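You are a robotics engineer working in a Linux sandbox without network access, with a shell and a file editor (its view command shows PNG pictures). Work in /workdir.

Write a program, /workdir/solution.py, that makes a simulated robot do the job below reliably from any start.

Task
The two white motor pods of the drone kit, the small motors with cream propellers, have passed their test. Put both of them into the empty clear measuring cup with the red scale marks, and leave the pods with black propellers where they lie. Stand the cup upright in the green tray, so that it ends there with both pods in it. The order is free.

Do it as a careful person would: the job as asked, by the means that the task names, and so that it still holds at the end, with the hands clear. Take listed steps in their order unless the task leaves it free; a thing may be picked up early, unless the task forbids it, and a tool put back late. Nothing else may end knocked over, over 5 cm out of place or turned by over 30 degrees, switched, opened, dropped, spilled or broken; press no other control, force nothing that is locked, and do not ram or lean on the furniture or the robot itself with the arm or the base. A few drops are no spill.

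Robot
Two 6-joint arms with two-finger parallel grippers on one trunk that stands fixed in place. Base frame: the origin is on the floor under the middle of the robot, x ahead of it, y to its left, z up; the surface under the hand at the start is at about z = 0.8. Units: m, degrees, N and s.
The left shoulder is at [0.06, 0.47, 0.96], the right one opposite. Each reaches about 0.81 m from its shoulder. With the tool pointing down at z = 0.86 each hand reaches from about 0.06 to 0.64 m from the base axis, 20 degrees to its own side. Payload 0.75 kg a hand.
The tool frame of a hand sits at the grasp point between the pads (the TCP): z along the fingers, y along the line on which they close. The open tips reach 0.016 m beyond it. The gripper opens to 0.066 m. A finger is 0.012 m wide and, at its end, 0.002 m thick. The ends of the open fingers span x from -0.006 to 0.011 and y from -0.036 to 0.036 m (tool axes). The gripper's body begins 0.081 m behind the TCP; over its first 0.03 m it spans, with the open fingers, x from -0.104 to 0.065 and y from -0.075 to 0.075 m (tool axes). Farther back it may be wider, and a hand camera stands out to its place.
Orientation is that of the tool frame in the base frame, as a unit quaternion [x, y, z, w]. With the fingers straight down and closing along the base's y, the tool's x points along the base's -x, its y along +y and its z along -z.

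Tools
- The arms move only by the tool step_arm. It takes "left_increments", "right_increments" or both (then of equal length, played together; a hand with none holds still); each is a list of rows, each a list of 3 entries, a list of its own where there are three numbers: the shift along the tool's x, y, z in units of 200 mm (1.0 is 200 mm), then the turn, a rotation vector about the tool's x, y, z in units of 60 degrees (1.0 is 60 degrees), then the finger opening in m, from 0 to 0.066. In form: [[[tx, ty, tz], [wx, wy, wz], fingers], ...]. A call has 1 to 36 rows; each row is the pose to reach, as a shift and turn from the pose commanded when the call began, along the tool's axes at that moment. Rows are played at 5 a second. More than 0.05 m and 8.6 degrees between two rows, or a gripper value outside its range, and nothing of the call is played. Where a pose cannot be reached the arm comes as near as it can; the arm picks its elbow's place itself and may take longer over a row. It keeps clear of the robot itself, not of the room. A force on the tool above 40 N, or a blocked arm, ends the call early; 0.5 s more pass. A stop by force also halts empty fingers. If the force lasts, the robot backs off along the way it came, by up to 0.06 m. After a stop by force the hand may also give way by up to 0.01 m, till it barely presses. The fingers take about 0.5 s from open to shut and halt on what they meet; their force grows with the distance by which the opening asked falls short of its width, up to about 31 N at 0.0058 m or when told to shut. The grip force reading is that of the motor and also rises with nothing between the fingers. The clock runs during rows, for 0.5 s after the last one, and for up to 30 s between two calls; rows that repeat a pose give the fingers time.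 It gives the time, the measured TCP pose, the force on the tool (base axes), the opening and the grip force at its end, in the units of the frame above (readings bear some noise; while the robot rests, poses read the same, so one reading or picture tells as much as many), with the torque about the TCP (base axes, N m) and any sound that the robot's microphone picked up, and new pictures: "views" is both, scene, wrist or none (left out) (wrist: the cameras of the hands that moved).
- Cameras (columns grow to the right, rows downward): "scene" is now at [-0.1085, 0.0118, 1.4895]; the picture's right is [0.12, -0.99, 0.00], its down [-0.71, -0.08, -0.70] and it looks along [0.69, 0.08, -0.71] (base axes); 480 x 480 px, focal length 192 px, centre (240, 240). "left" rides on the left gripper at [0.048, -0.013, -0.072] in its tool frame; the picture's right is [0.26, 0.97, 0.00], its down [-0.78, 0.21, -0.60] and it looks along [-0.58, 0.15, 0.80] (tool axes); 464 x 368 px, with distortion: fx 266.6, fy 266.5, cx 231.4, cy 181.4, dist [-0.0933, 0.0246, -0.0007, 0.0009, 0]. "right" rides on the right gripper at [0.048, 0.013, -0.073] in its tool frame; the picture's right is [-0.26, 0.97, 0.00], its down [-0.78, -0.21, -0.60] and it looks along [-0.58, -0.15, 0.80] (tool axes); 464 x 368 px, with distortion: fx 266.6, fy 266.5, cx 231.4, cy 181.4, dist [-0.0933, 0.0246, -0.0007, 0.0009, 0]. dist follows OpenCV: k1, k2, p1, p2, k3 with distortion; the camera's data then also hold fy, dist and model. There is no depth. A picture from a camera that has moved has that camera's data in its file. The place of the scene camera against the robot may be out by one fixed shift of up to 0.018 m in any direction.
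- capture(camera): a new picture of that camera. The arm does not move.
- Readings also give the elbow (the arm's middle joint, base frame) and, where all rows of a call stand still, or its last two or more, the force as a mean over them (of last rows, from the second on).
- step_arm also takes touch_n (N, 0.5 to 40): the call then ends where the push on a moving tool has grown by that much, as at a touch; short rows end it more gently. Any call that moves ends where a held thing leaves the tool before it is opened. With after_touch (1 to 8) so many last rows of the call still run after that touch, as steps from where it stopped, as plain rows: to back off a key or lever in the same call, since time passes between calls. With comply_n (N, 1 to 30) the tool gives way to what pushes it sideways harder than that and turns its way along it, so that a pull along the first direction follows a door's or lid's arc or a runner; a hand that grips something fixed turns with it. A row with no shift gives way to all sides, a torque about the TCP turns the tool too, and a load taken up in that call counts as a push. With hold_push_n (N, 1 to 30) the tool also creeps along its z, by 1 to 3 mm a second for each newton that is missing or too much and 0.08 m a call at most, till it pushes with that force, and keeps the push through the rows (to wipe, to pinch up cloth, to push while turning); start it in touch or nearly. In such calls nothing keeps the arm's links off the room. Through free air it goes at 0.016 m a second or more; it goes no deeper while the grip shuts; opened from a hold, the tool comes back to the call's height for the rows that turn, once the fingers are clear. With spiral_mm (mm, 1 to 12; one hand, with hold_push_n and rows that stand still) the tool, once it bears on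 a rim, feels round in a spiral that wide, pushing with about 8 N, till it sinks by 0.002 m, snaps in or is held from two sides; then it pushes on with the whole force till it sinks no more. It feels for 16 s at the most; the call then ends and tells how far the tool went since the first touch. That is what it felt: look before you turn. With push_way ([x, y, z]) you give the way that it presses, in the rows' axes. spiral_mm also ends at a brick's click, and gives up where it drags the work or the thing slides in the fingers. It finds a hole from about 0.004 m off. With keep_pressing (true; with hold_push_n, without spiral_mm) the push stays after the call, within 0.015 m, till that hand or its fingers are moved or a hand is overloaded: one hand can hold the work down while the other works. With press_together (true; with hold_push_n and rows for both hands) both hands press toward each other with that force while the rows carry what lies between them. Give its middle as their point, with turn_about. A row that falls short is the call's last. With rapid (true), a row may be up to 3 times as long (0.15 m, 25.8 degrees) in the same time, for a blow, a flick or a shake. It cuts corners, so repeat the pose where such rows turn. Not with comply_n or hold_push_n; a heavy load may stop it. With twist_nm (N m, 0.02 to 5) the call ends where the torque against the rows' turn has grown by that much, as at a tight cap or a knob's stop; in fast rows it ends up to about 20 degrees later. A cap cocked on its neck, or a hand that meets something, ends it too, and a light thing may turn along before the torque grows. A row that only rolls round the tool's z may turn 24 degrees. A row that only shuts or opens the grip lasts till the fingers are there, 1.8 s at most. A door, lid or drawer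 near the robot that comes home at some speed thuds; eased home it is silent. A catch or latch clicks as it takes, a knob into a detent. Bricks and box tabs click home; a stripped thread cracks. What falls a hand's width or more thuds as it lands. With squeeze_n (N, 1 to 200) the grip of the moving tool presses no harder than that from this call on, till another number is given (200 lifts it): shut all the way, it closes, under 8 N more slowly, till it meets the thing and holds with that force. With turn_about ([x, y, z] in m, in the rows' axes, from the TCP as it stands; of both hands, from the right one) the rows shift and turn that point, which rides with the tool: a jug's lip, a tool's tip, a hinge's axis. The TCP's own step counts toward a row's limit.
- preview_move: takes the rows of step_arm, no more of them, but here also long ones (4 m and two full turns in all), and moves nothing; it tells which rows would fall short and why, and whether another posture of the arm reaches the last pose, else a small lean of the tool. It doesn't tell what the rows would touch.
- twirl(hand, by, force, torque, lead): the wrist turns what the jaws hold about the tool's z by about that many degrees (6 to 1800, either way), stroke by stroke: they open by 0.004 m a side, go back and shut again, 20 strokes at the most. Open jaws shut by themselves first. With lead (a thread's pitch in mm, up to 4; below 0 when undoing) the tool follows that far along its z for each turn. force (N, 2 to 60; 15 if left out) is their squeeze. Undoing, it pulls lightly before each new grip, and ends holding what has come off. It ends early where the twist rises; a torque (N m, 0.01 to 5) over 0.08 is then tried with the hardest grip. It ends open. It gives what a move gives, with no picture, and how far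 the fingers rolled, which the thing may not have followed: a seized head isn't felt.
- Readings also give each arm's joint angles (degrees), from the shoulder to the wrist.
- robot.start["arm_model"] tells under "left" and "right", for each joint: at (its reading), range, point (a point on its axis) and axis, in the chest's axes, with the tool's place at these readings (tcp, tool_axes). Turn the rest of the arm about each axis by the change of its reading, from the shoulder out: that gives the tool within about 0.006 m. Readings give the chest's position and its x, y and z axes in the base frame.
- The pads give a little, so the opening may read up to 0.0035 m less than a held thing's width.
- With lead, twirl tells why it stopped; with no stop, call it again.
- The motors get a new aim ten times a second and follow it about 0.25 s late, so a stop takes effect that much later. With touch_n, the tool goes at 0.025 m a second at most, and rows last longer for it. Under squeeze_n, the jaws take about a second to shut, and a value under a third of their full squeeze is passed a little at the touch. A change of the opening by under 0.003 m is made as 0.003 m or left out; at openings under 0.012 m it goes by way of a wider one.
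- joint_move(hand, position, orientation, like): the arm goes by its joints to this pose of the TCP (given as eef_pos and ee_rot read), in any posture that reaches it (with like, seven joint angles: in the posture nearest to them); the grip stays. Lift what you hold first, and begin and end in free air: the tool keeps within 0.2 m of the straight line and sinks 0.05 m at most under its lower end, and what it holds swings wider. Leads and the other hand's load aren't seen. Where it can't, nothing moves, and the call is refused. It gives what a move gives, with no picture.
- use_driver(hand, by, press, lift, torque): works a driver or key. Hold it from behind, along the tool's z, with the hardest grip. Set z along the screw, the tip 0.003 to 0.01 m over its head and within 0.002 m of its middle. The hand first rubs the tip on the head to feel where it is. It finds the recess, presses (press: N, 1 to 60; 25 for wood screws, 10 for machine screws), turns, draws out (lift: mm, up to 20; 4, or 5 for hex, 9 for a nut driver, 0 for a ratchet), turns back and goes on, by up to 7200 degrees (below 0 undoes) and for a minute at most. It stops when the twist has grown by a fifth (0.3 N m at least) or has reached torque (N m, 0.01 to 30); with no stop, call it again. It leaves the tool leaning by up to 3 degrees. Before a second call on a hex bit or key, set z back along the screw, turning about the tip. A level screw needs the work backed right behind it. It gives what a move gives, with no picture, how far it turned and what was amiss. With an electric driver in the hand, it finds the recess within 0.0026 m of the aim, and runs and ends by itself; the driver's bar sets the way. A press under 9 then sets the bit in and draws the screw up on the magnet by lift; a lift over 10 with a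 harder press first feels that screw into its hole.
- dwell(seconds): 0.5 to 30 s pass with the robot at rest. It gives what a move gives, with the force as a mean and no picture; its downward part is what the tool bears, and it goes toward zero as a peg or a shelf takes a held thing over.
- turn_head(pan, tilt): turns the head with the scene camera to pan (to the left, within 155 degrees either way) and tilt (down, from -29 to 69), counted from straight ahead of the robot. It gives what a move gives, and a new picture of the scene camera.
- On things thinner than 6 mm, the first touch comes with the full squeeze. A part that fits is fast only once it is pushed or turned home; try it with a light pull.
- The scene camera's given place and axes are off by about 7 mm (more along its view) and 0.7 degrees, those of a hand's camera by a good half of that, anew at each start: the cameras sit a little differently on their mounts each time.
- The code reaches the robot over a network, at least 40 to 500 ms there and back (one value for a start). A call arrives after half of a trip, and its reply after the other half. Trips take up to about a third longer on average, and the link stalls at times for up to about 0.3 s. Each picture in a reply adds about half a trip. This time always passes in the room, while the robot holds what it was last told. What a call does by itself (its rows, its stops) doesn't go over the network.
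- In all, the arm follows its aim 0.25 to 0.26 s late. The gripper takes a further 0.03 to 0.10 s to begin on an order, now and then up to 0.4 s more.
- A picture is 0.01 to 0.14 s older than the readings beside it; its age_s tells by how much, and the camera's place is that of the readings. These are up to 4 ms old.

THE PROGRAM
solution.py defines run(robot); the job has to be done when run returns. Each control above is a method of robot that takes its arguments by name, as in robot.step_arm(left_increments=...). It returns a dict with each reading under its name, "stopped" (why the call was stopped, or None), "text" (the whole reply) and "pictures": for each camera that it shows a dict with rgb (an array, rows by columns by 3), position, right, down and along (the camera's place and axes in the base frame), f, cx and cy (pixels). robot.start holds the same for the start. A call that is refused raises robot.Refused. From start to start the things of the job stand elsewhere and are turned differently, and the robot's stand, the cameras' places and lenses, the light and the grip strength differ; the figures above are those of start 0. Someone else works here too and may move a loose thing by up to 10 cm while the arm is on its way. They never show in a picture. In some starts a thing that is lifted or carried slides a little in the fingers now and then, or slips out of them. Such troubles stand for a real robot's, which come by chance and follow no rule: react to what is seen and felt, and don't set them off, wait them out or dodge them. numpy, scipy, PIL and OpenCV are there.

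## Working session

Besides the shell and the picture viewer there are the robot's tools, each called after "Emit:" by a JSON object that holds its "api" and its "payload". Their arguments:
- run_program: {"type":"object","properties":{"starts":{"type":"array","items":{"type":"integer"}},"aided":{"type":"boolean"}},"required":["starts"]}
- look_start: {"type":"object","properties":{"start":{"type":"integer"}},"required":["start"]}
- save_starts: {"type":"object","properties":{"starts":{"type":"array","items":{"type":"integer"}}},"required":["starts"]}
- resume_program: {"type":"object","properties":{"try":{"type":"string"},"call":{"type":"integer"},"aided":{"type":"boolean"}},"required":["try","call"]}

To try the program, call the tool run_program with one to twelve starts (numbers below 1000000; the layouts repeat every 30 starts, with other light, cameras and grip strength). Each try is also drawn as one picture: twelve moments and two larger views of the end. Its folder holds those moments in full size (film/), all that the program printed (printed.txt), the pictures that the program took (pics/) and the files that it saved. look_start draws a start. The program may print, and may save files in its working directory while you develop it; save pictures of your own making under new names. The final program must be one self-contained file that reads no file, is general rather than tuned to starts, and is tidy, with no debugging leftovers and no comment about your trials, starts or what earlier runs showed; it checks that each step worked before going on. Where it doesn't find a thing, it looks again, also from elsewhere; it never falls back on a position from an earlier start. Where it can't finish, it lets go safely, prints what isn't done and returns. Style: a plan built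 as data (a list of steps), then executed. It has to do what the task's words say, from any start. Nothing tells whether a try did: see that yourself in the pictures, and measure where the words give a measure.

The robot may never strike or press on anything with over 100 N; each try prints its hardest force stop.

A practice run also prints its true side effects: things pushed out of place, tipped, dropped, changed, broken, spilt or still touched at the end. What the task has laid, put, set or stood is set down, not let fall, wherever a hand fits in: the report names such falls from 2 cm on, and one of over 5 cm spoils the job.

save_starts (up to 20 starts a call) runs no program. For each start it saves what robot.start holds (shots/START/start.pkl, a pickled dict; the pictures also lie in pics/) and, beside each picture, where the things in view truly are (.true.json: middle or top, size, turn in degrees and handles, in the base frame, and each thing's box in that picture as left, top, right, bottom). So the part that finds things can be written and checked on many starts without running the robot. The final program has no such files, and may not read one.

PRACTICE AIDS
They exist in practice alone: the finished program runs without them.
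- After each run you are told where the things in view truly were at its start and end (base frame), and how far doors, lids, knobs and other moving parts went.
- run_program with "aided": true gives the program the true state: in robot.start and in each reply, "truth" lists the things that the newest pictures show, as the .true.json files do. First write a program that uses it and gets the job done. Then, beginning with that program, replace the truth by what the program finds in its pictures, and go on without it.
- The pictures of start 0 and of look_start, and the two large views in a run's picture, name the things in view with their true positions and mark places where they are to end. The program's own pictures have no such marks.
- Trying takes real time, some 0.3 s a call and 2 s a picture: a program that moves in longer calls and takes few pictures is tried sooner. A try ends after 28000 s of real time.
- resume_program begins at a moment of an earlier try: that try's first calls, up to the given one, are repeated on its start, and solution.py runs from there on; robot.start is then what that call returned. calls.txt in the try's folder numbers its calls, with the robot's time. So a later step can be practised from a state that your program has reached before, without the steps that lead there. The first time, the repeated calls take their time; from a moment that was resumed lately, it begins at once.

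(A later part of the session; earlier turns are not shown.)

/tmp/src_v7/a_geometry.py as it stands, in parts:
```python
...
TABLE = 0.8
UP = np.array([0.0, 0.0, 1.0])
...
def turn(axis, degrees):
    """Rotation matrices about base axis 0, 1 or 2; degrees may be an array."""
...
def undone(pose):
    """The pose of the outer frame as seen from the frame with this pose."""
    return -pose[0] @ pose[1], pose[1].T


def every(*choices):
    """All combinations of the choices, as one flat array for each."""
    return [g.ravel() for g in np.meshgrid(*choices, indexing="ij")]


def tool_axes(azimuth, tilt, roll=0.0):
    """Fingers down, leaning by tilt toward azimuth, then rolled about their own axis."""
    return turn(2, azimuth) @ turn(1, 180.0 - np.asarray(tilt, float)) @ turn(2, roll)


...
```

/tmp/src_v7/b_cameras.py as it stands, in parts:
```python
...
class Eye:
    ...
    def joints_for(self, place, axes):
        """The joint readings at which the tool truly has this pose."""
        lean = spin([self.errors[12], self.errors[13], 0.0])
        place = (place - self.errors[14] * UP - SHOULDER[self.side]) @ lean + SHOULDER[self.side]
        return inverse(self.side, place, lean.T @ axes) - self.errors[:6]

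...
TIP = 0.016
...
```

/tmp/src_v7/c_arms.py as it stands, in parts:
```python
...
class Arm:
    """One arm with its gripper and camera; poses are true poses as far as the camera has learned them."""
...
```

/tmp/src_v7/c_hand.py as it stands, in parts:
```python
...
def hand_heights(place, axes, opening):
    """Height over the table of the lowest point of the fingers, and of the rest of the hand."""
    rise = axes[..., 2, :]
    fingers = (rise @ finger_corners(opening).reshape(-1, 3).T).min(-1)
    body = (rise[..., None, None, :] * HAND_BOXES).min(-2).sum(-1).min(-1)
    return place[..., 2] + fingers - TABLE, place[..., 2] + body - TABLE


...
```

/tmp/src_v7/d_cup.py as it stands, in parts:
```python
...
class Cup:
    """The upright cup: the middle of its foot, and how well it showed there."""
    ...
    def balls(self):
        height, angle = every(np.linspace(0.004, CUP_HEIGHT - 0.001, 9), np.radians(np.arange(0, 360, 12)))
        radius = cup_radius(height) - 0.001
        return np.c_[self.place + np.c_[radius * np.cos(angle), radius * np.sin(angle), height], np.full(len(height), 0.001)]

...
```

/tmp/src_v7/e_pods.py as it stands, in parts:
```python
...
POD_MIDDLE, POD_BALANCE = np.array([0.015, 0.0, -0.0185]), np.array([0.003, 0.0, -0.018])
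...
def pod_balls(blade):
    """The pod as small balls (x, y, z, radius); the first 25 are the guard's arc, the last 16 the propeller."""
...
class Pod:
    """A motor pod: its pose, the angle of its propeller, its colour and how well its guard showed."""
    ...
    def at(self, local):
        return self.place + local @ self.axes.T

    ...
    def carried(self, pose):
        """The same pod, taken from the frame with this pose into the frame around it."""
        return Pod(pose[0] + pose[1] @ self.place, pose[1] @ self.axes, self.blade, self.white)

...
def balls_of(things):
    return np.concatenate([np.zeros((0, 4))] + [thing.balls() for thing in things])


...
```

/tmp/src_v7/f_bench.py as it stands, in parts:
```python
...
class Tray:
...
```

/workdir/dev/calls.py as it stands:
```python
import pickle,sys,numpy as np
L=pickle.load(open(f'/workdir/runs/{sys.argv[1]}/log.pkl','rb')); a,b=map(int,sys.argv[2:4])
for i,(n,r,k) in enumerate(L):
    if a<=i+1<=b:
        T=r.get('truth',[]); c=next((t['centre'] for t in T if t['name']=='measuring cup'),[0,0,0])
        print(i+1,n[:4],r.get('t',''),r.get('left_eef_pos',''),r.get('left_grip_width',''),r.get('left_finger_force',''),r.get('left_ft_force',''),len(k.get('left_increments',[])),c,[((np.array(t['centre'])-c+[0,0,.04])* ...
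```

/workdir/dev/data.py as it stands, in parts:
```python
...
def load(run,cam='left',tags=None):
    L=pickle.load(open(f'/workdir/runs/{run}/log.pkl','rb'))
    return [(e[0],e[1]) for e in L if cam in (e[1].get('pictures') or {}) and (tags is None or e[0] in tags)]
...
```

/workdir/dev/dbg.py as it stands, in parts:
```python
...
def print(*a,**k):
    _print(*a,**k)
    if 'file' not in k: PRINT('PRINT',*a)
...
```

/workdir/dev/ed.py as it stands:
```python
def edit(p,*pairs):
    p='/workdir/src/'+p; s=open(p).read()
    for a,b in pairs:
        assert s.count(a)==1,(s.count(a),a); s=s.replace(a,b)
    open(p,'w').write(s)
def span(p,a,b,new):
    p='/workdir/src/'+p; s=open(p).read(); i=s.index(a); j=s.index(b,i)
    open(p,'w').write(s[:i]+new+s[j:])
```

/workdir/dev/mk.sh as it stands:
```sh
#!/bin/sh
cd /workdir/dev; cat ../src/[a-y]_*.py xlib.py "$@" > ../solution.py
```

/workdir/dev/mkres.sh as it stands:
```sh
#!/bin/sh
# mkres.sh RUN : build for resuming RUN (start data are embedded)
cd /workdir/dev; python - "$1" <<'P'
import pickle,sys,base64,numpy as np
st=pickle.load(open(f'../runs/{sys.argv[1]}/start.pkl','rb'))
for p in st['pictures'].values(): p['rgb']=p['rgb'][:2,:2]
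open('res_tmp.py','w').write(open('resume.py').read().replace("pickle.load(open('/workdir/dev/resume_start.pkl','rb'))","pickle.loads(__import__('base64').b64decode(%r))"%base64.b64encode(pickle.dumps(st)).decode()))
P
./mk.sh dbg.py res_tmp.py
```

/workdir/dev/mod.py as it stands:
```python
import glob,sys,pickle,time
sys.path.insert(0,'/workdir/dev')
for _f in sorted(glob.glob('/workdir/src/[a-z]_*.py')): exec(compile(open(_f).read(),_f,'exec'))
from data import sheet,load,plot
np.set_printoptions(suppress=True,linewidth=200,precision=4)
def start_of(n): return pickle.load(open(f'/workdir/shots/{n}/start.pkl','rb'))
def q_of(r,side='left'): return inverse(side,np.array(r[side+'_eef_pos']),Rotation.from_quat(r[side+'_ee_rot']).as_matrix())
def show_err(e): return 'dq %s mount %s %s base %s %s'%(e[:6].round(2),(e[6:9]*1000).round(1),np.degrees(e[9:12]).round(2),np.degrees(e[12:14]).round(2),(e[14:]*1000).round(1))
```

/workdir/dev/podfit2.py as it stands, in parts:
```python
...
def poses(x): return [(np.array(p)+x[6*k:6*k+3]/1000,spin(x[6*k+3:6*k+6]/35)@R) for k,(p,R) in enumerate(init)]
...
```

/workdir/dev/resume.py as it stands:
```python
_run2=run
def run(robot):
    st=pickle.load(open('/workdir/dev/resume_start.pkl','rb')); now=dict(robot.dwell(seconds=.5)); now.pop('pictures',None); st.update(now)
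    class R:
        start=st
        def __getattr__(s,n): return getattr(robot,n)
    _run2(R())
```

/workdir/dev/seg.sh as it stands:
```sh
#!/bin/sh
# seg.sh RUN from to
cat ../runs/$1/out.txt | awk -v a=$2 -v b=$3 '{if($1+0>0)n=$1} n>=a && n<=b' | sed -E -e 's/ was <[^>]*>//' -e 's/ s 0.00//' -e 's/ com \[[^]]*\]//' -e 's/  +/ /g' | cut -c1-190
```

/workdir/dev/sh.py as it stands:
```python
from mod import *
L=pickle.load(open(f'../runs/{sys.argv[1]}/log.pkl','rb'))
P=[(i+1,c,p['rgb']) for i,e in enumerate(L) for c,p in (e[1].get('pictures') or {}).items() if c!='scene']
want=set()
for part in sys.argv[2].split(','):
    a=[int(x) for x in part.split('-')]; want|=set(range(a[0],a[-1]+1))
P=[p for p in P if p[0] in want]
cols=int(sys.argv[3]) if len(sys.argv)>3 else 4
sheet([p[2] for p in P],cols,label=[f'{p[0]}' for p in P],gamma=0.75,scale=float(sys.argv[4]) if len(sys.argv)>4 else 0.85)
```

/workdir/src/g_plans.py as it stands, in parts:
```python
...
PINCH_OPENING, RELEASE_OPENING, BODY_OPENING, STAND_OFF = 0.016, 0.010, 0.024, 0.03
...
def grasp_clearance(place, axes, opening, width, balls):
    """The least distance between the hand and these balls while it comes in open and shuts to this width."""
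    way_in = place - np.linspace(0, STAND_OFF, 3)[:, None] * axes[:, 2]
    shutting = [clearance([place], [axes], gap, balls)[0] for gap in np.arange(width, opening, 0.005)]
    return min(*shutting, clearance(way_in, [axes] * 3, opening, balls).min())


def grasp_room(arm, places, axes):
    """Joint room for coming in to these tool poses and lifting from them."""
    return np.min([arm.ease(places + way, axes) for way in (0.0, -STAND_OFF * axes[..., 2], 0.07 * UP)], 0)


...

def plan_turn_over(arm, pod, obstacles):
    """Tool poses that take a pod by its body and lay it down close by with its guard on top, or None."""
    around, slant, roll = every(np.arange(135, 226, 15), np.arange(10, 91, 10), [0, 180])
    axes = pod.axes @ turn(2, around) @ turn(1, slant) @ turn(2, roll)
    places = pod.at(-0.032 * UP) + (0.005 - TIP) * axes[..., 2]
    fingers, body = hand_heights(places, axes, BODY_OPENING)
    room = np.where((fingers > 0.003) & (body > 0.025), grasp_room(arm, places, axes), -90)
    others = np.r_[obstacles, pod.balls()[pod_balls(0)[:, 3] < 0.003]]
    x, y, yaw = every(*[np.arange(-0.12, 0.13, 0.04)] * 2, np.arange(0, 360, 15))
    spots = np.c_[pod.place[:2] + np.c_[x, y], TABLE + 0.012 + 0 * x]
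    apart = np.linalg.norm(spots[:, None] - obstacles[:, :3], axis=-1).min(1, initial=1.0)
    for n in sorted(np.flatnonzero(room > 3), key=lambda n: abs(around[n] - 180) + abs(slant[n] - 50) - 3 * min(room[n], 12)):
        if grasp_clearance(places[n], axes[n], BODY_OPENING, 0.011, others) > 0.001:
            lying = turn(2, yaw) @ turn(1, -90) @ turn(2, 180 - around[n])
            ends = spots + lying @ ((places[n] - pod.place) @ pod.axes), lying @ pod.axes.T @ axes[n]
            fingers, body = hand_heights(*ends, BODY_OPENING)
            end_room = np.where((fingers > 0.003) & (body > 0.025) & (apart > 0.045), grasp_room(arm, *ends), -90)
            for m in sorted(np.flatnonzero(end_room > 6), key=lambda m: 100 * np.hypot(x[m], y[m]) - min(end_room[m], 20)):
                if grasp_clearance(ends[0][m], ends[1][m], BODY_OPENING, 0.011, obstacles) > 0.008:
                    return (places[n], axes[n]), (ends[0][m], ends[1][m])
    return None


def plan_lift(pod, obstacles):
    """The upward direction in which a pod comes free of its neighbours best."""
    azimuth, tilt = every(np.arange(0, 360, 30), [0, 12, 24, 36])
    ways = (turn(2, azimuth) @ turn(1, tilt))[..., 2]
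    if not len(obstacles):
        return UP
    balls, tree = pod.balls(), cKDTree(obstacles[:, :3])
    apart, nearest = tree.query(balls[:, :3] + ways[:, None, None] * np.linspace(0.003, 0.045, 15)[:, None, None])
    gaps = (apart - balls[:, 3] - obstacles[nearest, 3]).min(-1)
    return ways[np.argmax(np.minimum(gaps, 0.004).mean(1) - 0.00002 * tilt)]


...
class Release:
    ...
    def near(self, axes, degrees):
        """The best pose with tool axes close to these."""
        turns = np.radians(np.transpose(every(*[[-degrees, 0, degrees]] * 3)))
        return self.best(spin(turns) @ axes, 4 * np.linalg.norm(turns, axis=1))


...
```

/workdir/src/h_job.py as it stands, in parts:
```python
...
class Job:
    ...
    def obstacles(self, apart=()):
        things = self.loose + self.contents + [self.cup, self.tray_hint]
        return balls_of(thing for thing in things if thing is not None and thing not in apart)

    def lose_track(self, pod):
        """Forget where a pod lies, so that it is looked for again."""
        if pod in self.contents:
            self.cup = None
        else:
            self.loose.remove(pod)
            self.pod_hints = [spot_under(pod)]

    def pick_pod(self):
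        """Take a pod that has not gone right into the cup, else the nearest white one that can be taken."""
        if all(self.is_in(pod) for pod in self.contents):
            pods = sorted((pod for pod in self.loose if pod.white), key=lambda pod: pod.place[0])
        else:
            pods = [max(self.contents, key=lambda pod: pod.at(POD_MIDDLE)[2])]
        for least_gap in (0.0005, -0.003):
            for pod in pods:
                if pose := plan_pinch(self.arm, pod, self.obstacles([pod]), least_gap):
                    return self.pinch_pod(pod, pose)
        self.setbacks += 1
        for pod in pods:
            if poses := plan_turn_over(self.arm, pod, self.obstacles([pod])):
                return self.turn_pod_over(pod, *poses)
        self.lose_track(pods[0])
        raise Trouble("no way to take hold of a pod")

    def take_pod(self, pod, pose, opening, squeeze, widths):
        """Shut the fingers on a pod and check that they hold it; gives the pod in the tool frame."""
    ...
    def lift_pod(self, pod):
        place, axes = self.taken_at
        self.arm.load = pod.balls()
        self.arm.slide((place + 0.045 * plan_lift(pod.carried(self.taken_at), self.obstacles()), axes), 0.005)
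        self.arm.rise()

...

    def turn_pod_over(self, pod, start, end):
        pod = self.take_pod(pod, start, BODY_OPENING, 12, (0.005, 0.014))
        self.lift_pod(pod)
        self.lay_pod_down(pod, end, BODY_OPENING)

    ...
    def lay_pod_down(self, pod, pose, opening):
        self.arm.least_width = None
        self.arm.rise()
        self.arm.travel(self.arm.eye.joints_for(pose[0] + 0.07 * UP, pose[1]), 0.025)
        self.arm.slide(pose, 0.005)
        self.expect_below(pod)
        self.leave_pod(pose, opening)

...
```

Emit:
{"api": "resume_program", "payload": {"try": "033_start62", "call": 228, "aided": true}}

```text
start 62: the program ran to its end; ended at 1612 s after 371 calls; force stops 0; side effects: none; picture: runs/034_start62/film.png
truly, at the start (base frame, m): white clockwise motor pod middle [0.654, 0.069, 0.82], turned 2.0 degrees; measuring cup middle [0.402, 0.049, 0.84], turned 82.0 degrees; white clockwise motor pod middle [0.578, 0.002, 0.816], turned -63.0 degrees; green pass tray top [0.261, -0.111, 0.803], turned 73.0 degrees; pass tray middle [0.261, -0.111, 0.811], turned 73.0 degrees; arm card middle [0.532, -0.124, 0.801], turned -88.0 degrees; zip bag middle [0.508, 0.018, 0.803], its own corners [[0.462, 0.05, 0.804], [0.458, -0.008, 0.805], [0.552, -0.014, 0.802], [0.556, 0.044, 0.805]], 100% lying open; charging lead middle [0.507, 0.02, 0.801]; arm card middle [0.497, 0.134, 0.804], turned 177.0 degrees; throttle dial middle [0.6, -0.32, 0.852], turned to 0.0 degrees (shut 0.0, open 120.0); propeller middle [0.586, 0.023, 0.821], turned to 0.0 degrees (shut 0.0, open 360.0); drone canopy middle [0.618, -0.039, 0.809], turned -90.0 degrees; thrust stand middle [0.63, -0.28, 0.846], turned -90.0 degrees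; guide cover middle [0.56, 0.141, 0.803], turned to -0.0 degrees (shut 0.0, open 178.0); build guide middle [0.56, 0.141, 0.802], turned -86.0 degrees; thrust stand switch middle [0.666, -0.232, 0.841], turned to 0.0 degrees (shut 0.0, open 24.0)
truly, at the end (base frame, m): white clockwise motor pod middle [0.251, -0.105, 0.864], turned -123.0 degrees; measuring cup middle [0.262, -0.112, 0.844], turned 84.0 degrees; white clockwise motor pod middle [0.377, -0.019, 0.823], turned 55.0 degrees; green pass tray top [0.261, -0.111, 0.803], turned 73.0 degrees; throttle dial middle [0.6, -0.32, 0.852], turned to 0.0 degrees (shut 0.0, open 120.0); thrust stand middle [0.63, -0.28, 0.846], turned -90.0 degrees; thrust stand switch middle [0.666, -0.232, 0.841], turned to 0.0 degrees (shut 0.0, open 24.0); flight hub middle [0.55, 0.35, 0.809], turned -90.0 degrees; bench remote middle [0.679, 0.51, 0.814], turned -90.0 degrees; arm card middle [0.532, -0.124, 0.801], turned -88.0 degrees; torn arm card middle [0.515, 0.628, 0.801], turned -96.0 degrees; track tester middle [0.77, 0.32, 0.827], turned -90.0 degrees; cell charger middle [0.64, -0.5, 0.817], turned -90.0 degrees; marker middle [0.78, 0.51, 0.809], turned -78.0 degrees; teaspoon middle [0.67, -0.115, 0.807], turned -28.0 degrees; spare motor middle [0.86, -0.285, 1.116], turned -104.0 degrees
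truly, parts that move: throttle dial turns from 0 (shut) to 120 (open) degrees: 0 at the start, 0 to 0 on the way, 0 at the end; propeller turns from 0 (shut) to 360 (open) degrees: 0 at the start, 0 to 94.5 on the way, 33.6 at the end; guide cover turns from 0 (shut) to 178 (open) degrees: -0 at the start, -0 to -0 on the way, -0 at the end; thrust stand switch turns from 0 (shut) to 24 (open) degrees: 0 at the start, 0 to 0 on the way, 0 at the end; hub power key slides from 0 (shut) to 2 (open) mm: -0 at the start, -0 to -0 on the way, -0 at the end; pair key slides from 0 (shut) to 2 (open) mm: -0 at the start, -0 to -0 on the way, -0 at the end; test key slides from 0 (shut) to 2 (open) mm: -0 at the start, -0 to -0 on the way, -0 at the end; propeller turns from 0 (shut) to 360 (open) degrees: 0 at the start, 0 to 0 on the way, 0 at the end
Trying to put it into the cup: the cup may have been moved.
Trying to pick up the other white pod: no way to take hold of a pod.
Trying to pick up the other white pod: no way to take hold of a pod.
Trying to pick up the other white pod: no way to take hold of a pod.
Trying to pick up the other white pod: no way to take hold of a pod.
Trying to pick up the other white pod: no way to take hold of a pod.
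Trying to pick up the other white pod: no way to take hold of a pod.
Trying to pick up the other white pod: no way to take hold of a pod.
Trying to pick up the other white pod: no way to take hold of a pod.
Not done: could not choose an arm that can reach the pods, nor do the steps after that.
```

```bash
cd /workdir/dev; python - <<'E'
from ed import *
span('g_plans.py',"def plan_turn_over(","def plan_lift(",
'''def plan_lay_down(arm, held, near, obstacles):
    """The tool pose that lays a pod, held by its body, on its side at a free spot near a place, or None."""
    x, y, azimuth, tilt, roll = every(*[np.arange(-0.1, 0.11, 0.05)] * 2, np.arange(0, 360, 20), np.arange(0, 71, 10), [0, 180])
    spots, axes = np.c_[near[0] + x, near[1] + y, TABLE + 0 * x], tool_axes(azimuth, tilt, roll)
    places, rise = spots - axes @ held.at(POD_MIDDLE), axes[:, 2] @ held.axes
    fingers, body = hand_heights(places, axes, BODY_OPENING)
    lowest = (axes[:, 2] @ held.balls()[:-16, :3].T - held.balls()[:-16, 3]).min(1) + places[:, 2] - TABLE
    lift = 0.004 - np.min([fingers, body - 0.022, lowest], 0)
    places[:, 2] += lift
    apart = cKDTree(obstacles[:, :2]).query(spots[:, :2])[0]
    fine = np.flatnonzero((rise[:, 2] > -0.5 * np.maximum(rise[:, 0], 0)) & (lift < 0.03) & (apart > 0.045))
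    room = grasp_room(arm, places[fine], axes[fine])
    cost = 100 * np.hypot(x, y)[fine] + 500 * (lowest + lift)[fine] - 10 * rise[fine, 0] - np.minimum(room, 20)
    for n in fine[room > 6][np.argsort(cost[room > 6])]:
        if grasp_clearance(places[n], axes[n], BODY_OPENING, 0.011, obstacles) > 0.008:
            return places[n], axes[n]
    return None


def plan_turn_over(arm, pod, obstacles):
    """Tool poses that take a pod by its body and lay it on its side, or None."""
    around, slant, roll = every(np.arange(0, 360, 15), np.arange(20, 91, 10), [0, 180])
    axes = pod.axes @ turn(2, around) @ turn(1, slant) @ turn(2, roll)
    places = pod.at(-0.032 * UP) + (0.005 - TIP) * axes[..., 2]
    fingers, body = hand_heights(places, axes, BODY_OPENING)
    room = np.where((fingers > 0.003) & (body > 0.025), grasp_room(arm, places, axes), -90)
    others = np.r_[obstacles, pod.balls()[pod_balls(0)[:, 3] < 0.003]]
    cost = np.abs(around - 180) + np.abs(slant - 50) - 3 * np.minimum(room, 12)
    for n in sorted(np.flatnonzero(room > 3), key=cost.__getitem__):
        start = places[n], axes[n]
        if grasp_clearance(*start, BODY_OPENING, 0.011, others) > 0.001:
            if end := plan_lay_down(arm, pod.carried(undone(start)), pod.place, obstacles):
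                return start, end
    return None


''')
E
cat > k24.py <<'E'
from mod import *
class R: start=start_of(0)
for run,lim in (('033_start67',-.8),('033_start62',-.8),('034_start62',-.8)):
    E=pickle.load(open(f'../runs/{run}/eye.pkl','rb')); N=E['notes']
    for n,v in N:
        if v[0]=='cup': cup=Cup(v[1],1)
        if v[0]=='tray': tray=Tray(v[1],v[2],1)
        P=[p for p in v[-1] if p['axes'][2,2]<lim] if v[0] in('pods at','contents') else []
        if P: break
    p=P[0]; pod=Pod(p['place'],p['axes'],p['blade'],True); print(run,pod.place,pod.axes[2],cup.place)
    for side in ('left','right'):
        arm=Arm(R,side); t=time.time(); ob=balls_of([cup,tray]); r=plan_turn_over(arm,pod,ob)
        print('  ',side,'%.1f'%(time.time()-t),r and [(x[0].round(3),x[1][:,2].round(2),arm.eye.joints_for(*x).round()) for x in r])
        if r: e=pod.carried(undone(r[0])).carried(r[1]); print('      end',e.place,e.axes[2].round(2))
E
python k24.py
```

```text
033_start67 [ 0.2888 -0.1389  0.8027] [ 0.448  -0.2829 -0.8481] [ 0.3618 -0.1112  0.803 ]
   left 0.1 None
   right 0.1 [(array([ 0.302, -0.138,  0.84 ]), array([ 0.31, -0.02, -0.95]), array([  62.,   19.,  112.,  -24.,   44., -103.])), (array([ 0.243, -0.161,  0.822]), array([-0.25,  0.43, -0.87]), array([  44.,   16.,  127.,   48.,   41., -114.]))]
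      end [ 0.2243 -0.1289  0.8071] [ 0.85 -0.49 -0.17]
033_start62 [ 0.3572 -0.0352  0.8015] [ 0.1012  0.0087 -0.9948] [ 0.2462 -0.1176  0.803 ]
   left 0.1 [(array([ 0.359, -0.031,  0.841]), array([-0.37, -0.59, -0.72]), array([46., 49., 67., 50., 63., 80.])), (array([ 0.337, -0.028,  0.822]), array([ 0.47, -0.17, -0.87]), array([ 68.,  41.,  80., -33.,  43.,  70.]))]
      end [ 0.3719 -0.0405  0.8071] [ 0.98 -0.   -0.17]
   right 2.0 None
034_start62 [ 0.3572 -0.035   0.8013] [ 0.0974  0.0029 -0.9952] [ 0.2484 -0.1179  0.8   ]
   left 0.1 [(array([ 0.36 , -0.031,  0.841]), array([-0.39, -0.58, -0.71]), array([  46.,   49.,   66.,   49.,   64., -100.])), (array([ 0.341, -0.021,  0.822]), array([ 0.38, -0.32, -0.87]), array([  64.,   37.,   88.,  -24.,   30., -137.]))]
      end [ 0.3691 -0.045   0.8071] [ 0.98  0.   -0.17]
   right 2.2 None
```

```bash
cd /workdir/dev; ./mkres.sh 033_start62; grep -c . ../runs/034_start62/out.txt; grep -E "<W" ../runs/034_start62/out.txt | cut -c1-90 | sed -n '1,2p;9,14p'
```

```text
135
      <W hub [0.6305 0.0779 0.8044] z [-0.02  1.   -0.07] b 56 s 0.43>
      <W hub [0.6305 0.0778 0.8043] z [-0.01  1.   -0.08] b 56 s 0.45>
133 t973 held <W hub [ 0.1542 -0.1292  0.9308] z [ 0.5   0.77 -0.39] b 56 s 0.00> was <W h
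137 t984 held <W hub [ 0.2576 -0.108   0.9319] z [ 0.24 -0.14  0.96] b 56 s 0.00 mid [ -8.
145 t997 held <W hub [ 0.256  -0.1076  0.8924] z [ 0.24 -0.19  0.95] b 56 s 0.00 mid [-9. 
147 t1002 release <W hub [ 0.2561 -0.107   0.8816] z [ 0.24 -0.19  0.95] b 56 s 0.00 mid [
      <W hub [ 0.257  -0.1086  0.8805] z [ 0.2  -0.25  0.95] b 84 s 0.54 mid [-9.  8. 64.]
      <W hub [ 0.2571 -0.1087  0.8805] z [ 0.2  -0.25  0.95] b 84 s 0.54 mid [-8.  8. 61.]
```

Emit:
{"api": "resume_program", "payload": {"try": "033_start62", "call": 228, "aided": true}}

```text
start 62: the program ran to its end; ended at 1191 s after 225 calls; force stops 0; side effects: none; picture: runs/035_start62/film.png
truly, at the start (base frame, m): white clockwise motor pod middle [0.654, 0.069, 0.82], turned 2.0 degrees; measuring cup middle [0.402, 0.049, 0.84], turned 82.0 degrees; white clockwise motor pod middle [0.578, 0.002, 0.816], turned -63.0 degrees; green pass tray top [0.261, -0.111, 0.803], turned 73.0 degrees; pass tray middle [0.261, -0.111, 0.811], turned 73.0 degrees; arm card middle [0.532, -0.124, 0.801], turned -88.0 degrees; zip bag middle [0.508, 0.018, 0.803], its own corners [[0.462, 0.05, 0.804], [0.458, -0.008, 0.805], [0.552, -0.014, 0.802], [0.556, 0.044, 0.805]], 100% lying open; charging lead middle [0.507, 0.02, 0.801]; arm card middle [0.497, 0.134, 0.804], turned 177.0 degrees; throttle dial middle [0.6, -0.32, 0.852], turned to 0.0 degrees (shut 0.0, open 120.0); propeller middle [0.586, 0.023, 0.821], turned to 0.0 degrees (shut 0.0, open 360.0); drone canopy middle [0.618, -0.039, 0.809], turned -90.0 degrees; thrust stand middle [0.63, -0.28, 0.846], turned -90.0 degrees; guide cover middle [0.56, 0.141, 0.803], turned to -0.0 degrees (shut 0.0, open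 178.0); build guide middle [0.56, 0.141, 0.802], turned -86.0 degrees; thrust stand switch middle [0.666, -0.232, 0.841], turned to 0.0 degrees (shut 0.0, open 24.0)
truly, at the end (base frame, m): white clockwise motor pod middle [0.254, -0.112, 0.865], turned -113.0 degrees; measuring cup middle [0.261, -0.112, 0.844], turned 82.0 degrees; white clockwise motor pod middle [0.251, -0.123, 0.877], turned -105.0 degrees; green pass tray top [0.261, -0.111, 0.803], turned 73.0 degrees; flight hub middle [0.55, 0.35, 0.809], turned -90.0 degrees; charger mode slider middle [0.602, -0.466, 0.838], slid to 0.0 (shut 0.0, open 0.032); flight cell middle [0.518, -0.446, 0.804], turned -7.0 degrees; flight cell middle [0.51, -0.502, 0.804], turned 6.0 degrees; guide cover middle [0.56, 0.141, 0.803], turned to -0.0 degrees (shut 0.0, open 178.0); throttle dial middle [0.6, -0.32, 0.852], turned to 0.0 degrees (shut 0.0, open 120.0); arm card middle [0.597, 0.142, 0.804], turned -180.0 degrees; mixing pot middle [0.7, 0.2, 0.82], turned -90.0 degrees; arm card middle [0.591, 0.131, 0.806], turned 180.0 degrees; arm card middle [0.497, 0.134, 0.804], turned 177.0 degrees; charger start key middle [0.603, -0.536, 0.833], slid to -0.0 (shut 0.0, open 0.002); flight cell middle [0.518, -0.558, 0.804], turned 19.0 degrees
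truly, parts that move: throttle dial turns from 0 (shut) to 120 (open) degrees: 0 at the start, 0 to 0 on the way, 0 at the end; propeller turns from 0 (shut) to 360 (open) degrees: 0 at the start, 0 to 119.7 on the way, 4.2 at the end; guide cover turns from 0 (shut) to 178 (open) degrees: -0 at the start, -0 to -0 on the way, -0 at the end; thrust stand switch turns from 0 (shut) to 24 (open) degrees: 0 at the start, 0 to 0 on the way, 0 at the end; charger mode slider slides from 0 (shut) to 32 (open) mm: 0 at the start, 0 to 0 on the way, 0 at the end; charger start key slides from 0 (shut) to 2 (open) mm: -0 at the start, -0 to -0 on the way, -0 at the end; hub power key slides from 0 (shut) to 2 (open) mm: -0 at the start, -0 to -0 on the way, -0 at the end; propeller turns from 0 (shut) to 360 (open) degrees: 1.3 at the start, 1.3 to 1.3 on the way, 1.3 at the end
Trying to pick up the other white pod: the fingers missed a pod.
Both white pods are in the cup, and the cup stands in the tray.
```

```bash
cd /workdir/dev; ./seg.sh 035_start62 105 230 | grep -v "hub err" | cut -c1-150 | head -50
```

```text
109 t922 ready <W hub [0.631 0.0777 0.804 ] z [-0.01 1. -0.09] b 54 s 0.38> shift 0.0001266 0.4591
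116 t935 shut 0.0027
 TRUE cup [0.261, -0.113, 0.844] 0 [[393.0, 183.0, 17.0], [116.0, 94.0, 19.0]]
119 t941 held <W hub [0.6296 0.0778 0.911 ] z [-0. 0.99 -0.12] b 54> 0.5317 0.0027
119 t941 STEP bring it over the cup
122 t948 held <W hub [ 0.1664 -0.1656 0.9309] z [ 0.18 0.9 -0.41] b 54> 0.4647 0.0027
122 t948 confirm 0.6935 2
125 t959 STEP put it into the cup
126 t959 held <W hub [ 0.2541 -0.1106 0.9287] z [ 0.29 -0.26 0.92] b 54 mid [-10. 5. 114.] up [ 0.13 -0.37 0.92]> 0.5144 0.0027
126 t959 confirm 0.9552 1
134 t972 held <W hub [ 0.2533 -0.1095 0.8921] z [ 0.23 -0.25 0.94] b 54 mid [-10. 5. 76.] up [ 0.06 -0.33 0.94]> 0.4337 0.0027
134 t972 confirm 0.6704 1
135 t975 release <W hub [ 0.2536 -0.1095 0.8818] z [ 0.23 -0.25 0.94] b 54 mid [-9. 5. 65.] up [ 0.06 -0.33 0.94]>
 TRUE cup [0.261, -0.114, 0.845] 2 [[-9.0, 2.0, 64.0], [116.0, 95.0, 18.0]]
138 t982 STEP find the cup and see what is in it
149 t1011 cup [ 0.2463 -0.1174 0.803 ] 0.5553 lately [ 0.2464 -0.118 0.803 ] 0.5213
149 t1011 contents 
 <W hub [ 0.254 -0.1095 0.8859] z [-0.01 -0.06 1. ] b 54 s 0.55 mid [-5. 1. 64.] up [-0.04 -0.05 1. ]>
 TRUE cup [0.261, -0.112, 0.844] 0 [[-8.0, 0.0, 62.0], [116.0, 93.0, 19.0]]
149 t1011 STEP pick up the other white pod
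156 t1027 ready <W hub [ 0.3577 -0.0355 0.802 ] z [ 0.07 0.09 -0.99] b 62 s 0.56> shift 0.0007729 0.5699
161 t1037 shut 0
 TRUE cup [0.261, -0.112, 0.844] 0 [[101.0, 69.0, 20.0]]
PRINT Trying to pick up the other white pod: the fingers missed a pod.
163 t1042 STEP find both white pods
177 t1072 pods at [ 0.3646 -0.0242 0.82 ] 
 <W hub [ 0.3664 -0.0466 0.8045] z [ 0.11 0.99 -0.09] b 52 s 0.54>
177 t1072 STEP pick up the other white pod
184 t1096 ready <W hub [ 0.3678 -0.0469 0.8041] z [ 0.11 0.99 -0.1 ] b 52 s 0.46> shift 0.0001497 0.4473
190 t1108 shut 0.0027
 TRUE cup [0.261, -0.112, 0.844] 0 [[127.0, 53.0, 14.0]]
193 t1113 held <W hub [ 0.3633 -0.0471 0.9069] z [ 0.12 0.99 -0.09] b 52> 0.2739 0.0027
193 t1113 STEP bring that one over the cup
195 t1118 held <W hub [ 0.1614 -0.1396 0.9384] z [ 0.45 0.82 -0.34] b 52> 0.513 0.0027
195 t1118 confirm 0.8366 2
198 t1128 STEP put it into the cup as well
199 t1128 held <W hub [ 0.2462 -0.1098 0.9433] z [0.36 0.3 0.88] b 52 mid [-11. -11. 130.] up [ 0.41 -0.23 0.88]> 0.5292 0.0027
199 t1128 confirm 1 1
205 t1137 held <W hub [ 0.2491 -0.1099 0.9045] z [0.34 0.26 0.9 ] b 52 mid [ -9. -10. 91.] up [ 0.38 -0.19 0.9 ]> 0.1982 0.0027
205 t1137 confirm 0.9536 1
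208 t1143 release <W hub [ 0.2486 -0.1101 0.8938] z [0.35 0.27 0.9 ] b 52 mid [-10. -10. 80.] up [ 0.39 -0.2 0.9 ]>
 TRUE cup [0.261, -0.112, 0.844] 0 [[-8.0, 0.0, 63.0], [-11.0, -11.0, 78.0]]
211 t1150 STEP find the cup and see what is in it
222 t1179 cup [ 0.2461 -0.1175 0.803 ] 0.514 lately [ 0.2462 -0.118 0.803 ] 0.5232
222 t1179 contents 
 <W hub [ 0.2487 -0.1112 0.8887] z [0.41 0.23 0.88] b 42 s 0.47 mid [-10. -11. 75.] up [ 0.37 -0.29 0.88]>
 <W hub [ 0.2543 -0.1096 0.8863] z [-0.08 -0.05 1. ] b 54 s 0.48 mid [-3. 1. 64.] up [-0.09 -0. 1. ]>
 TRUE cup [0.261, -0.112, 0.844] 0 [[-7.0, 0.0, 61.0], [-10.0, -11.0, 73.0]]
222 t1179 STEP take the hand away
PRINT Both white pods are in the cup, and the cup stands in the tray.
```

```bash
cd /workdir/dev; python calls.py 035_start62 155 163; python sh.py 035_start62 156 1 1.5
```

```text
155 step 1026.8 [0.3803, -0.0122, 0.8585] 0.0236 0.0 [-4.9, 3.0, 2.9] 4 [0.261, -0.112, 0.844] [[-8, 0, 62], [116, 93, 19]] 
156 capt      0 [0.261, -0.112, 0.844] [[116, 93, 19]] 
157 step 1029.6 [0.3708, -0.0243, 0.838] 0.0236 0.1 [-12.7, 13.9, 4.3] 8 [0.261, -0.112, 0.844] [[116, 93, 19]] 
158 step 1031.3 [0.3674, -0.0291, 0.8331] 0.0236 0.0 [-14.8, 16.0, 4.4] 5 [0.261, -0.112, 0.844] [[116, 93, 19]] 
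159 step 1032.9 [0.3632, -0.0279, 0.8314] 0.0236 0.1 [15.4, -16.5, -5.3] 4 [0.261, -0.112, 0.844] [[116, 93, 19]] 
160 step 1034.5 [0.3656, -0.0288, 0.8344] 0.0236 0.1 [-1.6, 3.0, -5.8] 4 [0.261, -0.112, 0.844] [[116, 93, 19]] 
161 step 1037.4 [0.3682, -0.03, 0.837] 0.0 17.8 [12.4, -11.5, -5.4] 8 [0.261, -0.112, 0.844] [[101, 69, 20]] 
162 step 1039.5 [0.3685, -0.03, 0.8374] 0.0211 0.0 [9.2, -7.8, -5.2] 5 [0.261, -0.112, 0.844] [[106, 69, 22]] 
163 step 1042.0 [0.3783, -0.01, 0.8537] 0.024 0.1 [15.5, -16.7, -6.5] 9 [0.261, -0.112, 0.844] [[126, 53, 13]] 
```

View /tmp/a.png

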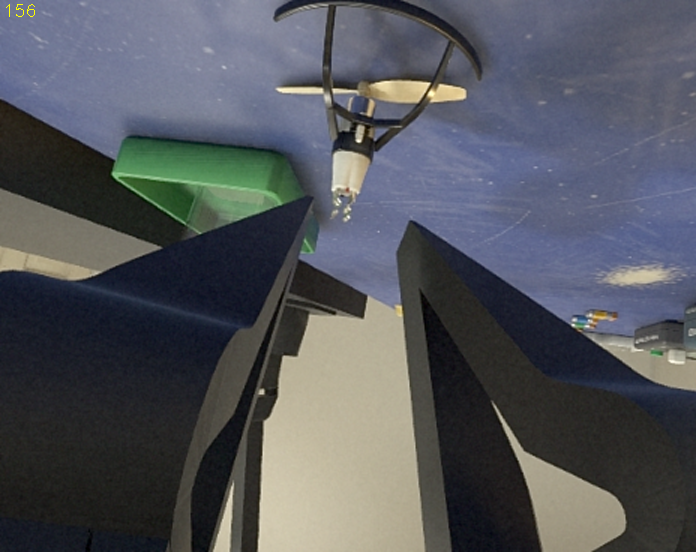

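```bash
cd /workdir/dev; python - <<'E'
from ed import *
edit('g_plans.py',("places = pod.at(-0.032 * UP) + (0.005 - TIP) * axes[..., 2]","places = pod.at(-0.033 * UP) + (0.011 - TIP) * axes[..., 2]"))
E
python k24.py; ./mkres.sh 033_start67; sed -n 152,156p ../runs/033_start67/calls.txt
```

```text
033_start67 [ 0.2888 -0.1389  0.8027] [ 0.448  -0.2829 -0.8481] [ 0.3618 -0.1112  0.803 ]
   left 0.1 None
   right 0.2 None
033_start62 [ 0.3572 -0.0352  0.8015] [ 0.1012  0.0087 -0.9948] [ 0.2462 -0.1176  0.803 ]
   left 0.1 [(array([ 0.357, -0.035,  0.838]), array([-0.37, -0.59, -0.72]), array([  46.,   49.,   66.,   50.,   63., -100.])), (array([ 0.338, -0.028,  0.822]), array([ 0.32, -0.12, -0.94]), array([  66.,   43.,   72.,  -18.,   52., -125.]))]
      end [ 0.3687 -0.0394  0.8063] [ 0.94 -0.   -0.34]
   right 1.9 None
034_start62 [ 0.3572 -0.035   0.8013] [ 0.0974  0.0029 -0.9952] [ 0.2484 -0.1179  0.8   ]
   left 0.1 [(array([ 0.357, -0.035,  0.838]), array([-0.39, -0.58, -0.71]), array([  46.,   50.,   65.,   50.,   64., -100.])), (array([ 0.338, -0.028,  0.822]), array([ 0.32, -0.12, -0.94]), array([  66.,   43.,   72.,  -18.,   52., -125.]))]
      end [ 0.3687 -0.0392  0.8063] [ 0.94  0.   -0.34]
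   right 1.9 None
152 362.9 s step_arm
153 366.2 s step_arm
154 366.3 s capture
155 368.2 s step_arm
156 369.1 s joint_move
```

Emit:
{"api": "resume_program", "payload": {"try": "033_start67", "call": 155, "aided": true}}

```text
start 67: the program ran to its end; ended at 1253 s after 363 calls; force stops 0; side effects: none; picture: runs/036_start67/film.png
truly, at the start (base frame, m): white clockwise motor pod middle [0.654, 0.169, 0.82], turned 2.0 degrees; measuring cup middle [0.353, 0.25, 0.84], turned 4.0 degrees; white clockwise motor pod middle [0.578, 0.102, 0.816], turned -63.0 degrees; green pass tray top [0.356, -0.114, 0.803], turned 18.0 degrees; pass tray middle [0.356, -0.114, 0.811], turned 18.0 degrees; arm card middle [0.532, -0.024, 0.801], turned -88.0 degrees; micro plug middle [0.478, 0.106, 0.802], turned -93.0 degrees; arm card middle [0.497, 0.234, 0.804], turned 177.0 degrees; zip bag middle [0.508, 0.118, 0.803], its own corners [[0.462, 0.15, 0.804], [0.458, 0.092, 0.805], [0.552, 0.086, 0.802], [0.556, 0.144, 0.805]], 100% lying open; charging lead middle [0.507, 0.12, 0.801]; USB plug middle [0.518, 0.124, 0.803], turned -124.0 degrees; guide cover middle [0.56, 0.241, 0.803], turned to -0.0 degrees (shut 0.0, open 178.0); build guide middle [0.56, 0.241, 0.802], turned -86.0 degrees; throttle dial middle [0.6, -0.22, 0.852], turned to 0.0 degrees (shut 0.0, open 120.0); propeller middle [0.586, 0.123, 0.821], turned to 0.0 degrees (shut 0.0, open 360.0); black anticlockwise motor pod middle [0.589, 0.166, 0.821], turned 87.0 degrees
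truly, at the end (base frame, m): white clockwise motor pod middle [0.344, -0.109, 0.864], turned -109.0 degrees; measuring cup middle [0.357, -0.114, 0.844], turned -2.0 degrees; white clockwise motor pod middle [0.282, -0.134, 0.826], turned 144.0 degrees; green pass tray top [0.356, -0.114, 0.803], turned 18.0 degrees; throttle dial middle [0.6, -0.22, 0.852], turned to 0.0 degrees (shut 0.0, open 120.0); charger mode slider middle [0.602, -0.366, 0.838], slid to 0.0 (shut 0.0, open 0.032); flight hub middle [0.55, 0.45, 0.809], turned -90.0 degrees; charger start key middle [0.603, -0.436, 0.833], slid to -0.0 (shut 0.0, open 0.002); thrust stand middle [0.63, -0.18, 0.846], turned -90.0 degrees; cell charger middle [0.64, -0.4, 0.817], turned -90.0 degrees; thrust stand switch middle [0.666, -0.132, 0.841], turned to 0.0 degrees (shut 0.0, open 24.0); mixing pot middle [0.7, 0.3, 0.82], turned -90.0 degrees; track tester middle [0.77, 0.42, 0.827], turned -90.0 degrees; guide cover middle [0.56, 0.241, 0.803], turned to -0.0 degrees (shut 0.0, open 178.0); arm card middle [0.591, 0.231, 0.806], turned 180.0 degrees; bench remote middle [0.679, 0.61, 0.814], turned -90.0 degrees
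truly, parts that move: guide cover turns from 0 (shut) to 178 (open) degrees: -0 at the start, -0 to -0 on the way, -0 at the end; throttle dial turns from 0 (shut) to 120 (open) degrees: 0 at the start, 0 to 0 on the way, 0 at the end; propeller turns from 0 (shut) to 360 (open) degrees: 0 at the start, -261.7 to 32.6 on the way, 32.6 at the end; charger mode slider slides from 0 (shut) to 32 (open) mm: 0 at the start, 0 to 0 on the way, 0 at the end; propeller turns from 0 (shut) to 360 (open) degrees: 1.3 at the start, 1.3 to 1.3 on the way, 1.3 at the end; propeller turns from 0 (shut) to 360 (open) degrees: 0 at the start, 0 to 0.4 on the way, 0.4 at the end; thrust stand switch turns from 0 (shut) to 24 (open) degrees: 0 at the start, 0 to 0 on the way, 0 at the end; test key slides from 0 (shut) to 2 (open) mm: -0 at the start, -0 to -0 on the way, -0 at the end
Trying to pick up the other white pod: no way to take hold of a pod.
Trying to pick up the other white pod: no way to take hold of a pod.
Trying to pick up the other white pod: no way to take hold of a pod.
Trying to pick up the other white pod: no way to take hold of a pod.
Trying to pick up the other white pod: no way to take hold of a pod.
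Trying to pick up the other white pod: no way to take hold of a pod.
Trying to pick up the other white pod: no way to take hold of a pod.
Trying to pick up the other white pod: no way to take hold of a pod.
Not done: could not choose an arm that can reach the pods, nor do the steps after that.
```

```bash
cd /workdir/dev; python - <<'E'
from ed import *
edit('g_plans.py',("def plan_turn_over(arm, pod, obstacles):","def plan_turn_over(arm, pod, obstacles, least_gap):"),
("others) > 0.001:","others) > least_gap:"))
span('h_job.py',"        for least_gap in (0.0005, -0.003):","        self.lose_track(pods[0])",
'''        for planner, action in ((plan_pinch, self.pinch_pod), (plan_turn_over, self.turn_pod_over)):
            for least_gap in (0.0005, -0.003):
                for pod in pods:
                    if poses := planner(self.arm, pod, self.obstacles([pod]), least_gap):
                        return action(pod, poses)
            self.setbacks += 1
''')
edit('h_job.py',("""    def turn_pod_over(self, pod, start, end):
        pod = self.take_pod(pod, start, BODY_OPENING, 12, (0.005, 0.014))
        self.lift_pod(pod)
        self.lay_pod_down(pod, end, BODY_OPENING)""","""    def turn_pod_over(self, pod, poses):
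        pod = self.take_pod(pod, poses[0], BODY_OPENING, 12, (0.005, 0.014))
        self.lift_pod(pod)
        self.lay_pod_down(pod, poses[1], BODY_OPENING)"""))
E
sed -i 's/r=plan_turn_over(arm,pod,ob)/r=plan_turn_over(arm,pod,ob,.0005) or plan_turn_over(arm,pod,ob,-.003)/' k24.py; python k24.py | head -5; ./mkres.sh 033_start67
```

```text
033_start67 [ 0.2888 -0.1389  0.8027] [ 0.448  -0.2829 -0.8481] [ 0.3618 -0.1112  0.803 ]
   left 0.1 [(array([ 0.305, -0.136,  0.835]), array([ 0.23, -0.4 , -0.89]), array([  69.,   53.,   53.,   -6.,   47., -130.])), (array([ 0.242, -0.119,  0.822]), array([-0.06, -0.34, -0.94]), array([ 70.,  51.,  57.,  12.,  55., -36.]))]
      end [ 0.2367 -0.151   0.8063] [ 0.94  0.   -0.34]
   right 0.3 [(array([ 0.305, -0.136,  0.835]), array([ 0.23, -0.4 , -0.89]), array([ 64.,  32.,  92., -23.,  74., -83.])), (array([ 0.249, -0.157,  0.822]), array([-0.17,  0.3 , -0.94]), array([ 49.,  16., 123.,  31.,  39., -95.]))]
      end [ 0.2327 -0.1283  0.8063] [ 0.94  0.   -0.34]
```

Emit:
{"api": "resume_program", "payload": {"try": "033_start67", "call": 155, "aided": true}}

```text
start 67: the program ran to its end; ended at 934 s after 238 calls; force stops 0; side effects: none; picture: runs/037_start67/film.png
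truly, at the start (base frame, m): white clockwise motor pod middle [0.654, 0.169, 0.82], turned 2.0 degrees; measuring cup middle [0.353, 0.25, 0.84], turned 4.0 degrees; white clockwise motor pod middle [0.578, 0.102, 0.816], turned -63.0 degrees; green pass tray top [0.356, -0.114, 0.803], turned 18.0 degrees; pass tray middle [0.356, -0.114, 0.811], turned 18.0 degrees; arm card middle [0.532, -0.024, 0.801], turned -88.0 degrees; micro plug middle [0.478, 0.106, 0.802], turned -93.0 degrees; arm card middle [0.497, 0.234, 0.804], turned 177.0 degrees; zip bag middle [0.508, 0.118, 0.803], its own corners [[0.462, 0.15, 0.804], [0.458, 0.092, 0.805], [0.552, 0.086, 0.802], [0.556, 0.144, 0.805]], 100% lying open; charging lead middle [0.507, 0.12, 0.801]; USB plug middle [0.518, 0.124, 0.803], turned -124.0 degrees; guide cover middle [0.56, 0.241, 0.803], turned to -0.0 degrees (shut 0.0, open 178.0); build guide middle [0.56, 0.241, 0.802], turned -86.0 degrees; throttle dial middle [0.6, -0.22, 0.852], turned to 0.0 degrees (shut 0.0, open 120.0); propeller middle [0.586, 0.123, 0.821], turned to 0.0 degrees (shut 0.0, open 360.0); black anticlockwise motor pod middle [0.589, 0.166, 0.821], turned 87.0 degrees
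truly, at the end (base frame, m): white clockwise motor pod middle [0.352, -0.113, 0.865], turned -104.0 degrees; measuring cup middle [0.355, -0.113, 0.844], turned -1.0 degrees; white clockwise motor pod middle [0.355, -0.118, 0.875], turned -2.0 degrees; green pass tray top [0.354, -0.115, 0.803], turned 19.0 degrees; guide cover middle [0.56, 0.241, 0.803], turned to -0.0 degrees (shut 0.0, open 178.0); build guide middle [0.56, 0.241, 0.802], turned -86.0 degrees; arm card middle [0.591, 0.231, 0.806], turned 180.0 degrees; arm card middle [0.497, 0.234, 0.804], turned 177.0 degrees; charger start key middle [0.603, -0.436, 0.833], slid to -0.0 (shut 0.0, open 0.002); charger mode slider middle [0.602, -0.366, 0.838], slid to 0.0 (shut 0.0, open 0.032); black anticlockwise motor pod middle [0.589, 0.166, 0.821], turned 87.0 degrees; mixing pot middle [0.7, 0.3, 0.82], turned -90.0 degrees; flight cell middle [0.518, -0.458, 0.804], turned 19.0 degrees; flight cell middle [0.51, -0.402, 0.804], turned 6.0 degrees; cell charger middle [0.64, -0.4, 0.817], turned -90.0 degrees; flight hub middle [0.55, 0.45, 0.809], turned -90.0 degrees
truly, parts that move: guide cover turns from 0 (shut) to 178 (open) degrees: -0 at the start, -0 to -0 on the way, -0 at the end; throttle dial turns from 0 (shut) to 120 (open) degrees: 0 at the start, 0 to 0 on the way, 0 at the end; propeller turns from 0 (shut) to 360 (open) degrees: 0 at the start, -261.6 to 9.5 on the way, -198.9 at the end; charger start key slides from 0 (shut) to 2 (open) mm: -0 at the start, -0 to -0 on the way, -0 at the end; charger mode slider slides from 0 (shut) to 32 (open) mm: 0 at the start, 0 to 0 on the way, 0 at the end; propeller turns from 0 (shut) to 360 (open) degrees: 1.3 at the start, 1.3 to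 1.3 on the way, 1.3 at the end; propeller turns from 0 (shut) to 360 (open) degrees: 0 at the start, 0 to 0 on the way, 0 at the end; thrust stand switch turns from 0 (shut) to 24 (open) degrees: 0 at the start, 0 to 0 on the way, 0 at the end
Both white pods are in the cup, and the cup stands in the tray.
```

```bash
cd /workdir/dev; grep -E "shut|PRINT|<W" ../runs/037_start67/out.txt | grep -v -E "held" | sed -E 's/ com \[[^]]*\]//; s/  +/ /g' | cut -c1-130
```

```text
 <W hub [0.6489 0.189 0.8043] z [-0.02 0.99 -0.1 ] b 54 s 0.43>
 <W hub [0.6491 0.189 0.8042] z [-0.02 1. -0.09] b 56 s 0.38>
 <W hub [ 0.2889 -0.1392 0.8024] z [-0.53 -0.02 -0.85] b 66 s 0.52>
112 t655 ready <W hub [0.6521 0.1895 0.8038] z [-0.03 1. -0.01] b 56 s 0.34> shift 0.00329 0.4086
119 t668 shut 0.0025
140 t707 release <W hub [ 0.3689 -0.0999 0.8819] z [ 0.16 -0.18 0.97] b 56 s 0.00 mid [-7. 5. 64.] up [-0.01 -0.24 0.97]>
 <W hub [ 0.376 -0.1005 0.8856] z [ 0.1 -0.04 0.99] b 60 s 0.55 mid [-2. 2. 65.] up [ 0.06 -0.1 0.99]>
163 t757 ready <W hub [ 0.2903 -0.1384 0.8054] z [-0.52 0.02 -0.85] b 66 s 0.68> shift 0.001155 0.4805
166 t765 shut 0.0062
 <W hub [ 0.2307 -0.1043 0.8048] z [-0.53 -0.84 -0.08] b -48 s 0.42>
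195 t837 ready <W hub [ 0.2314 -0.1039 0.8038] z [-0.53 -0.84 -0.12] b -48 s 0.29> shift 0.001488 0.4515
199 t844 shut 0.0025
219 t885 release <W hub [ 0.3535 -0.1147 0.897 ] z [-0.17 -0.14 0.98] b -48 s 0.00 mid [ 7. -4. 78.] up [0.14 0.17 0.98]>
 <W hub [ 0.343 -0.1176 0.8899] z [-0.24 -0.13 0.96] b -80 s 0.51 mid [-2. -5. 73.] up [0.24 0.14 0.96]>
 <W hub [ 0.343 -0.1176 0.89 ] z [-0.25 -0.13 0.96] b -80 s 0.51 mid [ 2. -4. 73.] up [0.24 0.14 0.96]>
 <W hub [ 0.371 -0.1018 0.8865] z [-0.09 -0.07 0.99] b 58 s 0.33 mid [ 1. 2. 63.] up [-0.12 0.01 0.99]>
PRINT Both white pods are in the cup, and the cup stands in the tray.
```

```bash
cd /workdir/dev; ./mk.sh dbg.py; cp -r ../src /tmp/src_v8
```

```text
(no output)
```

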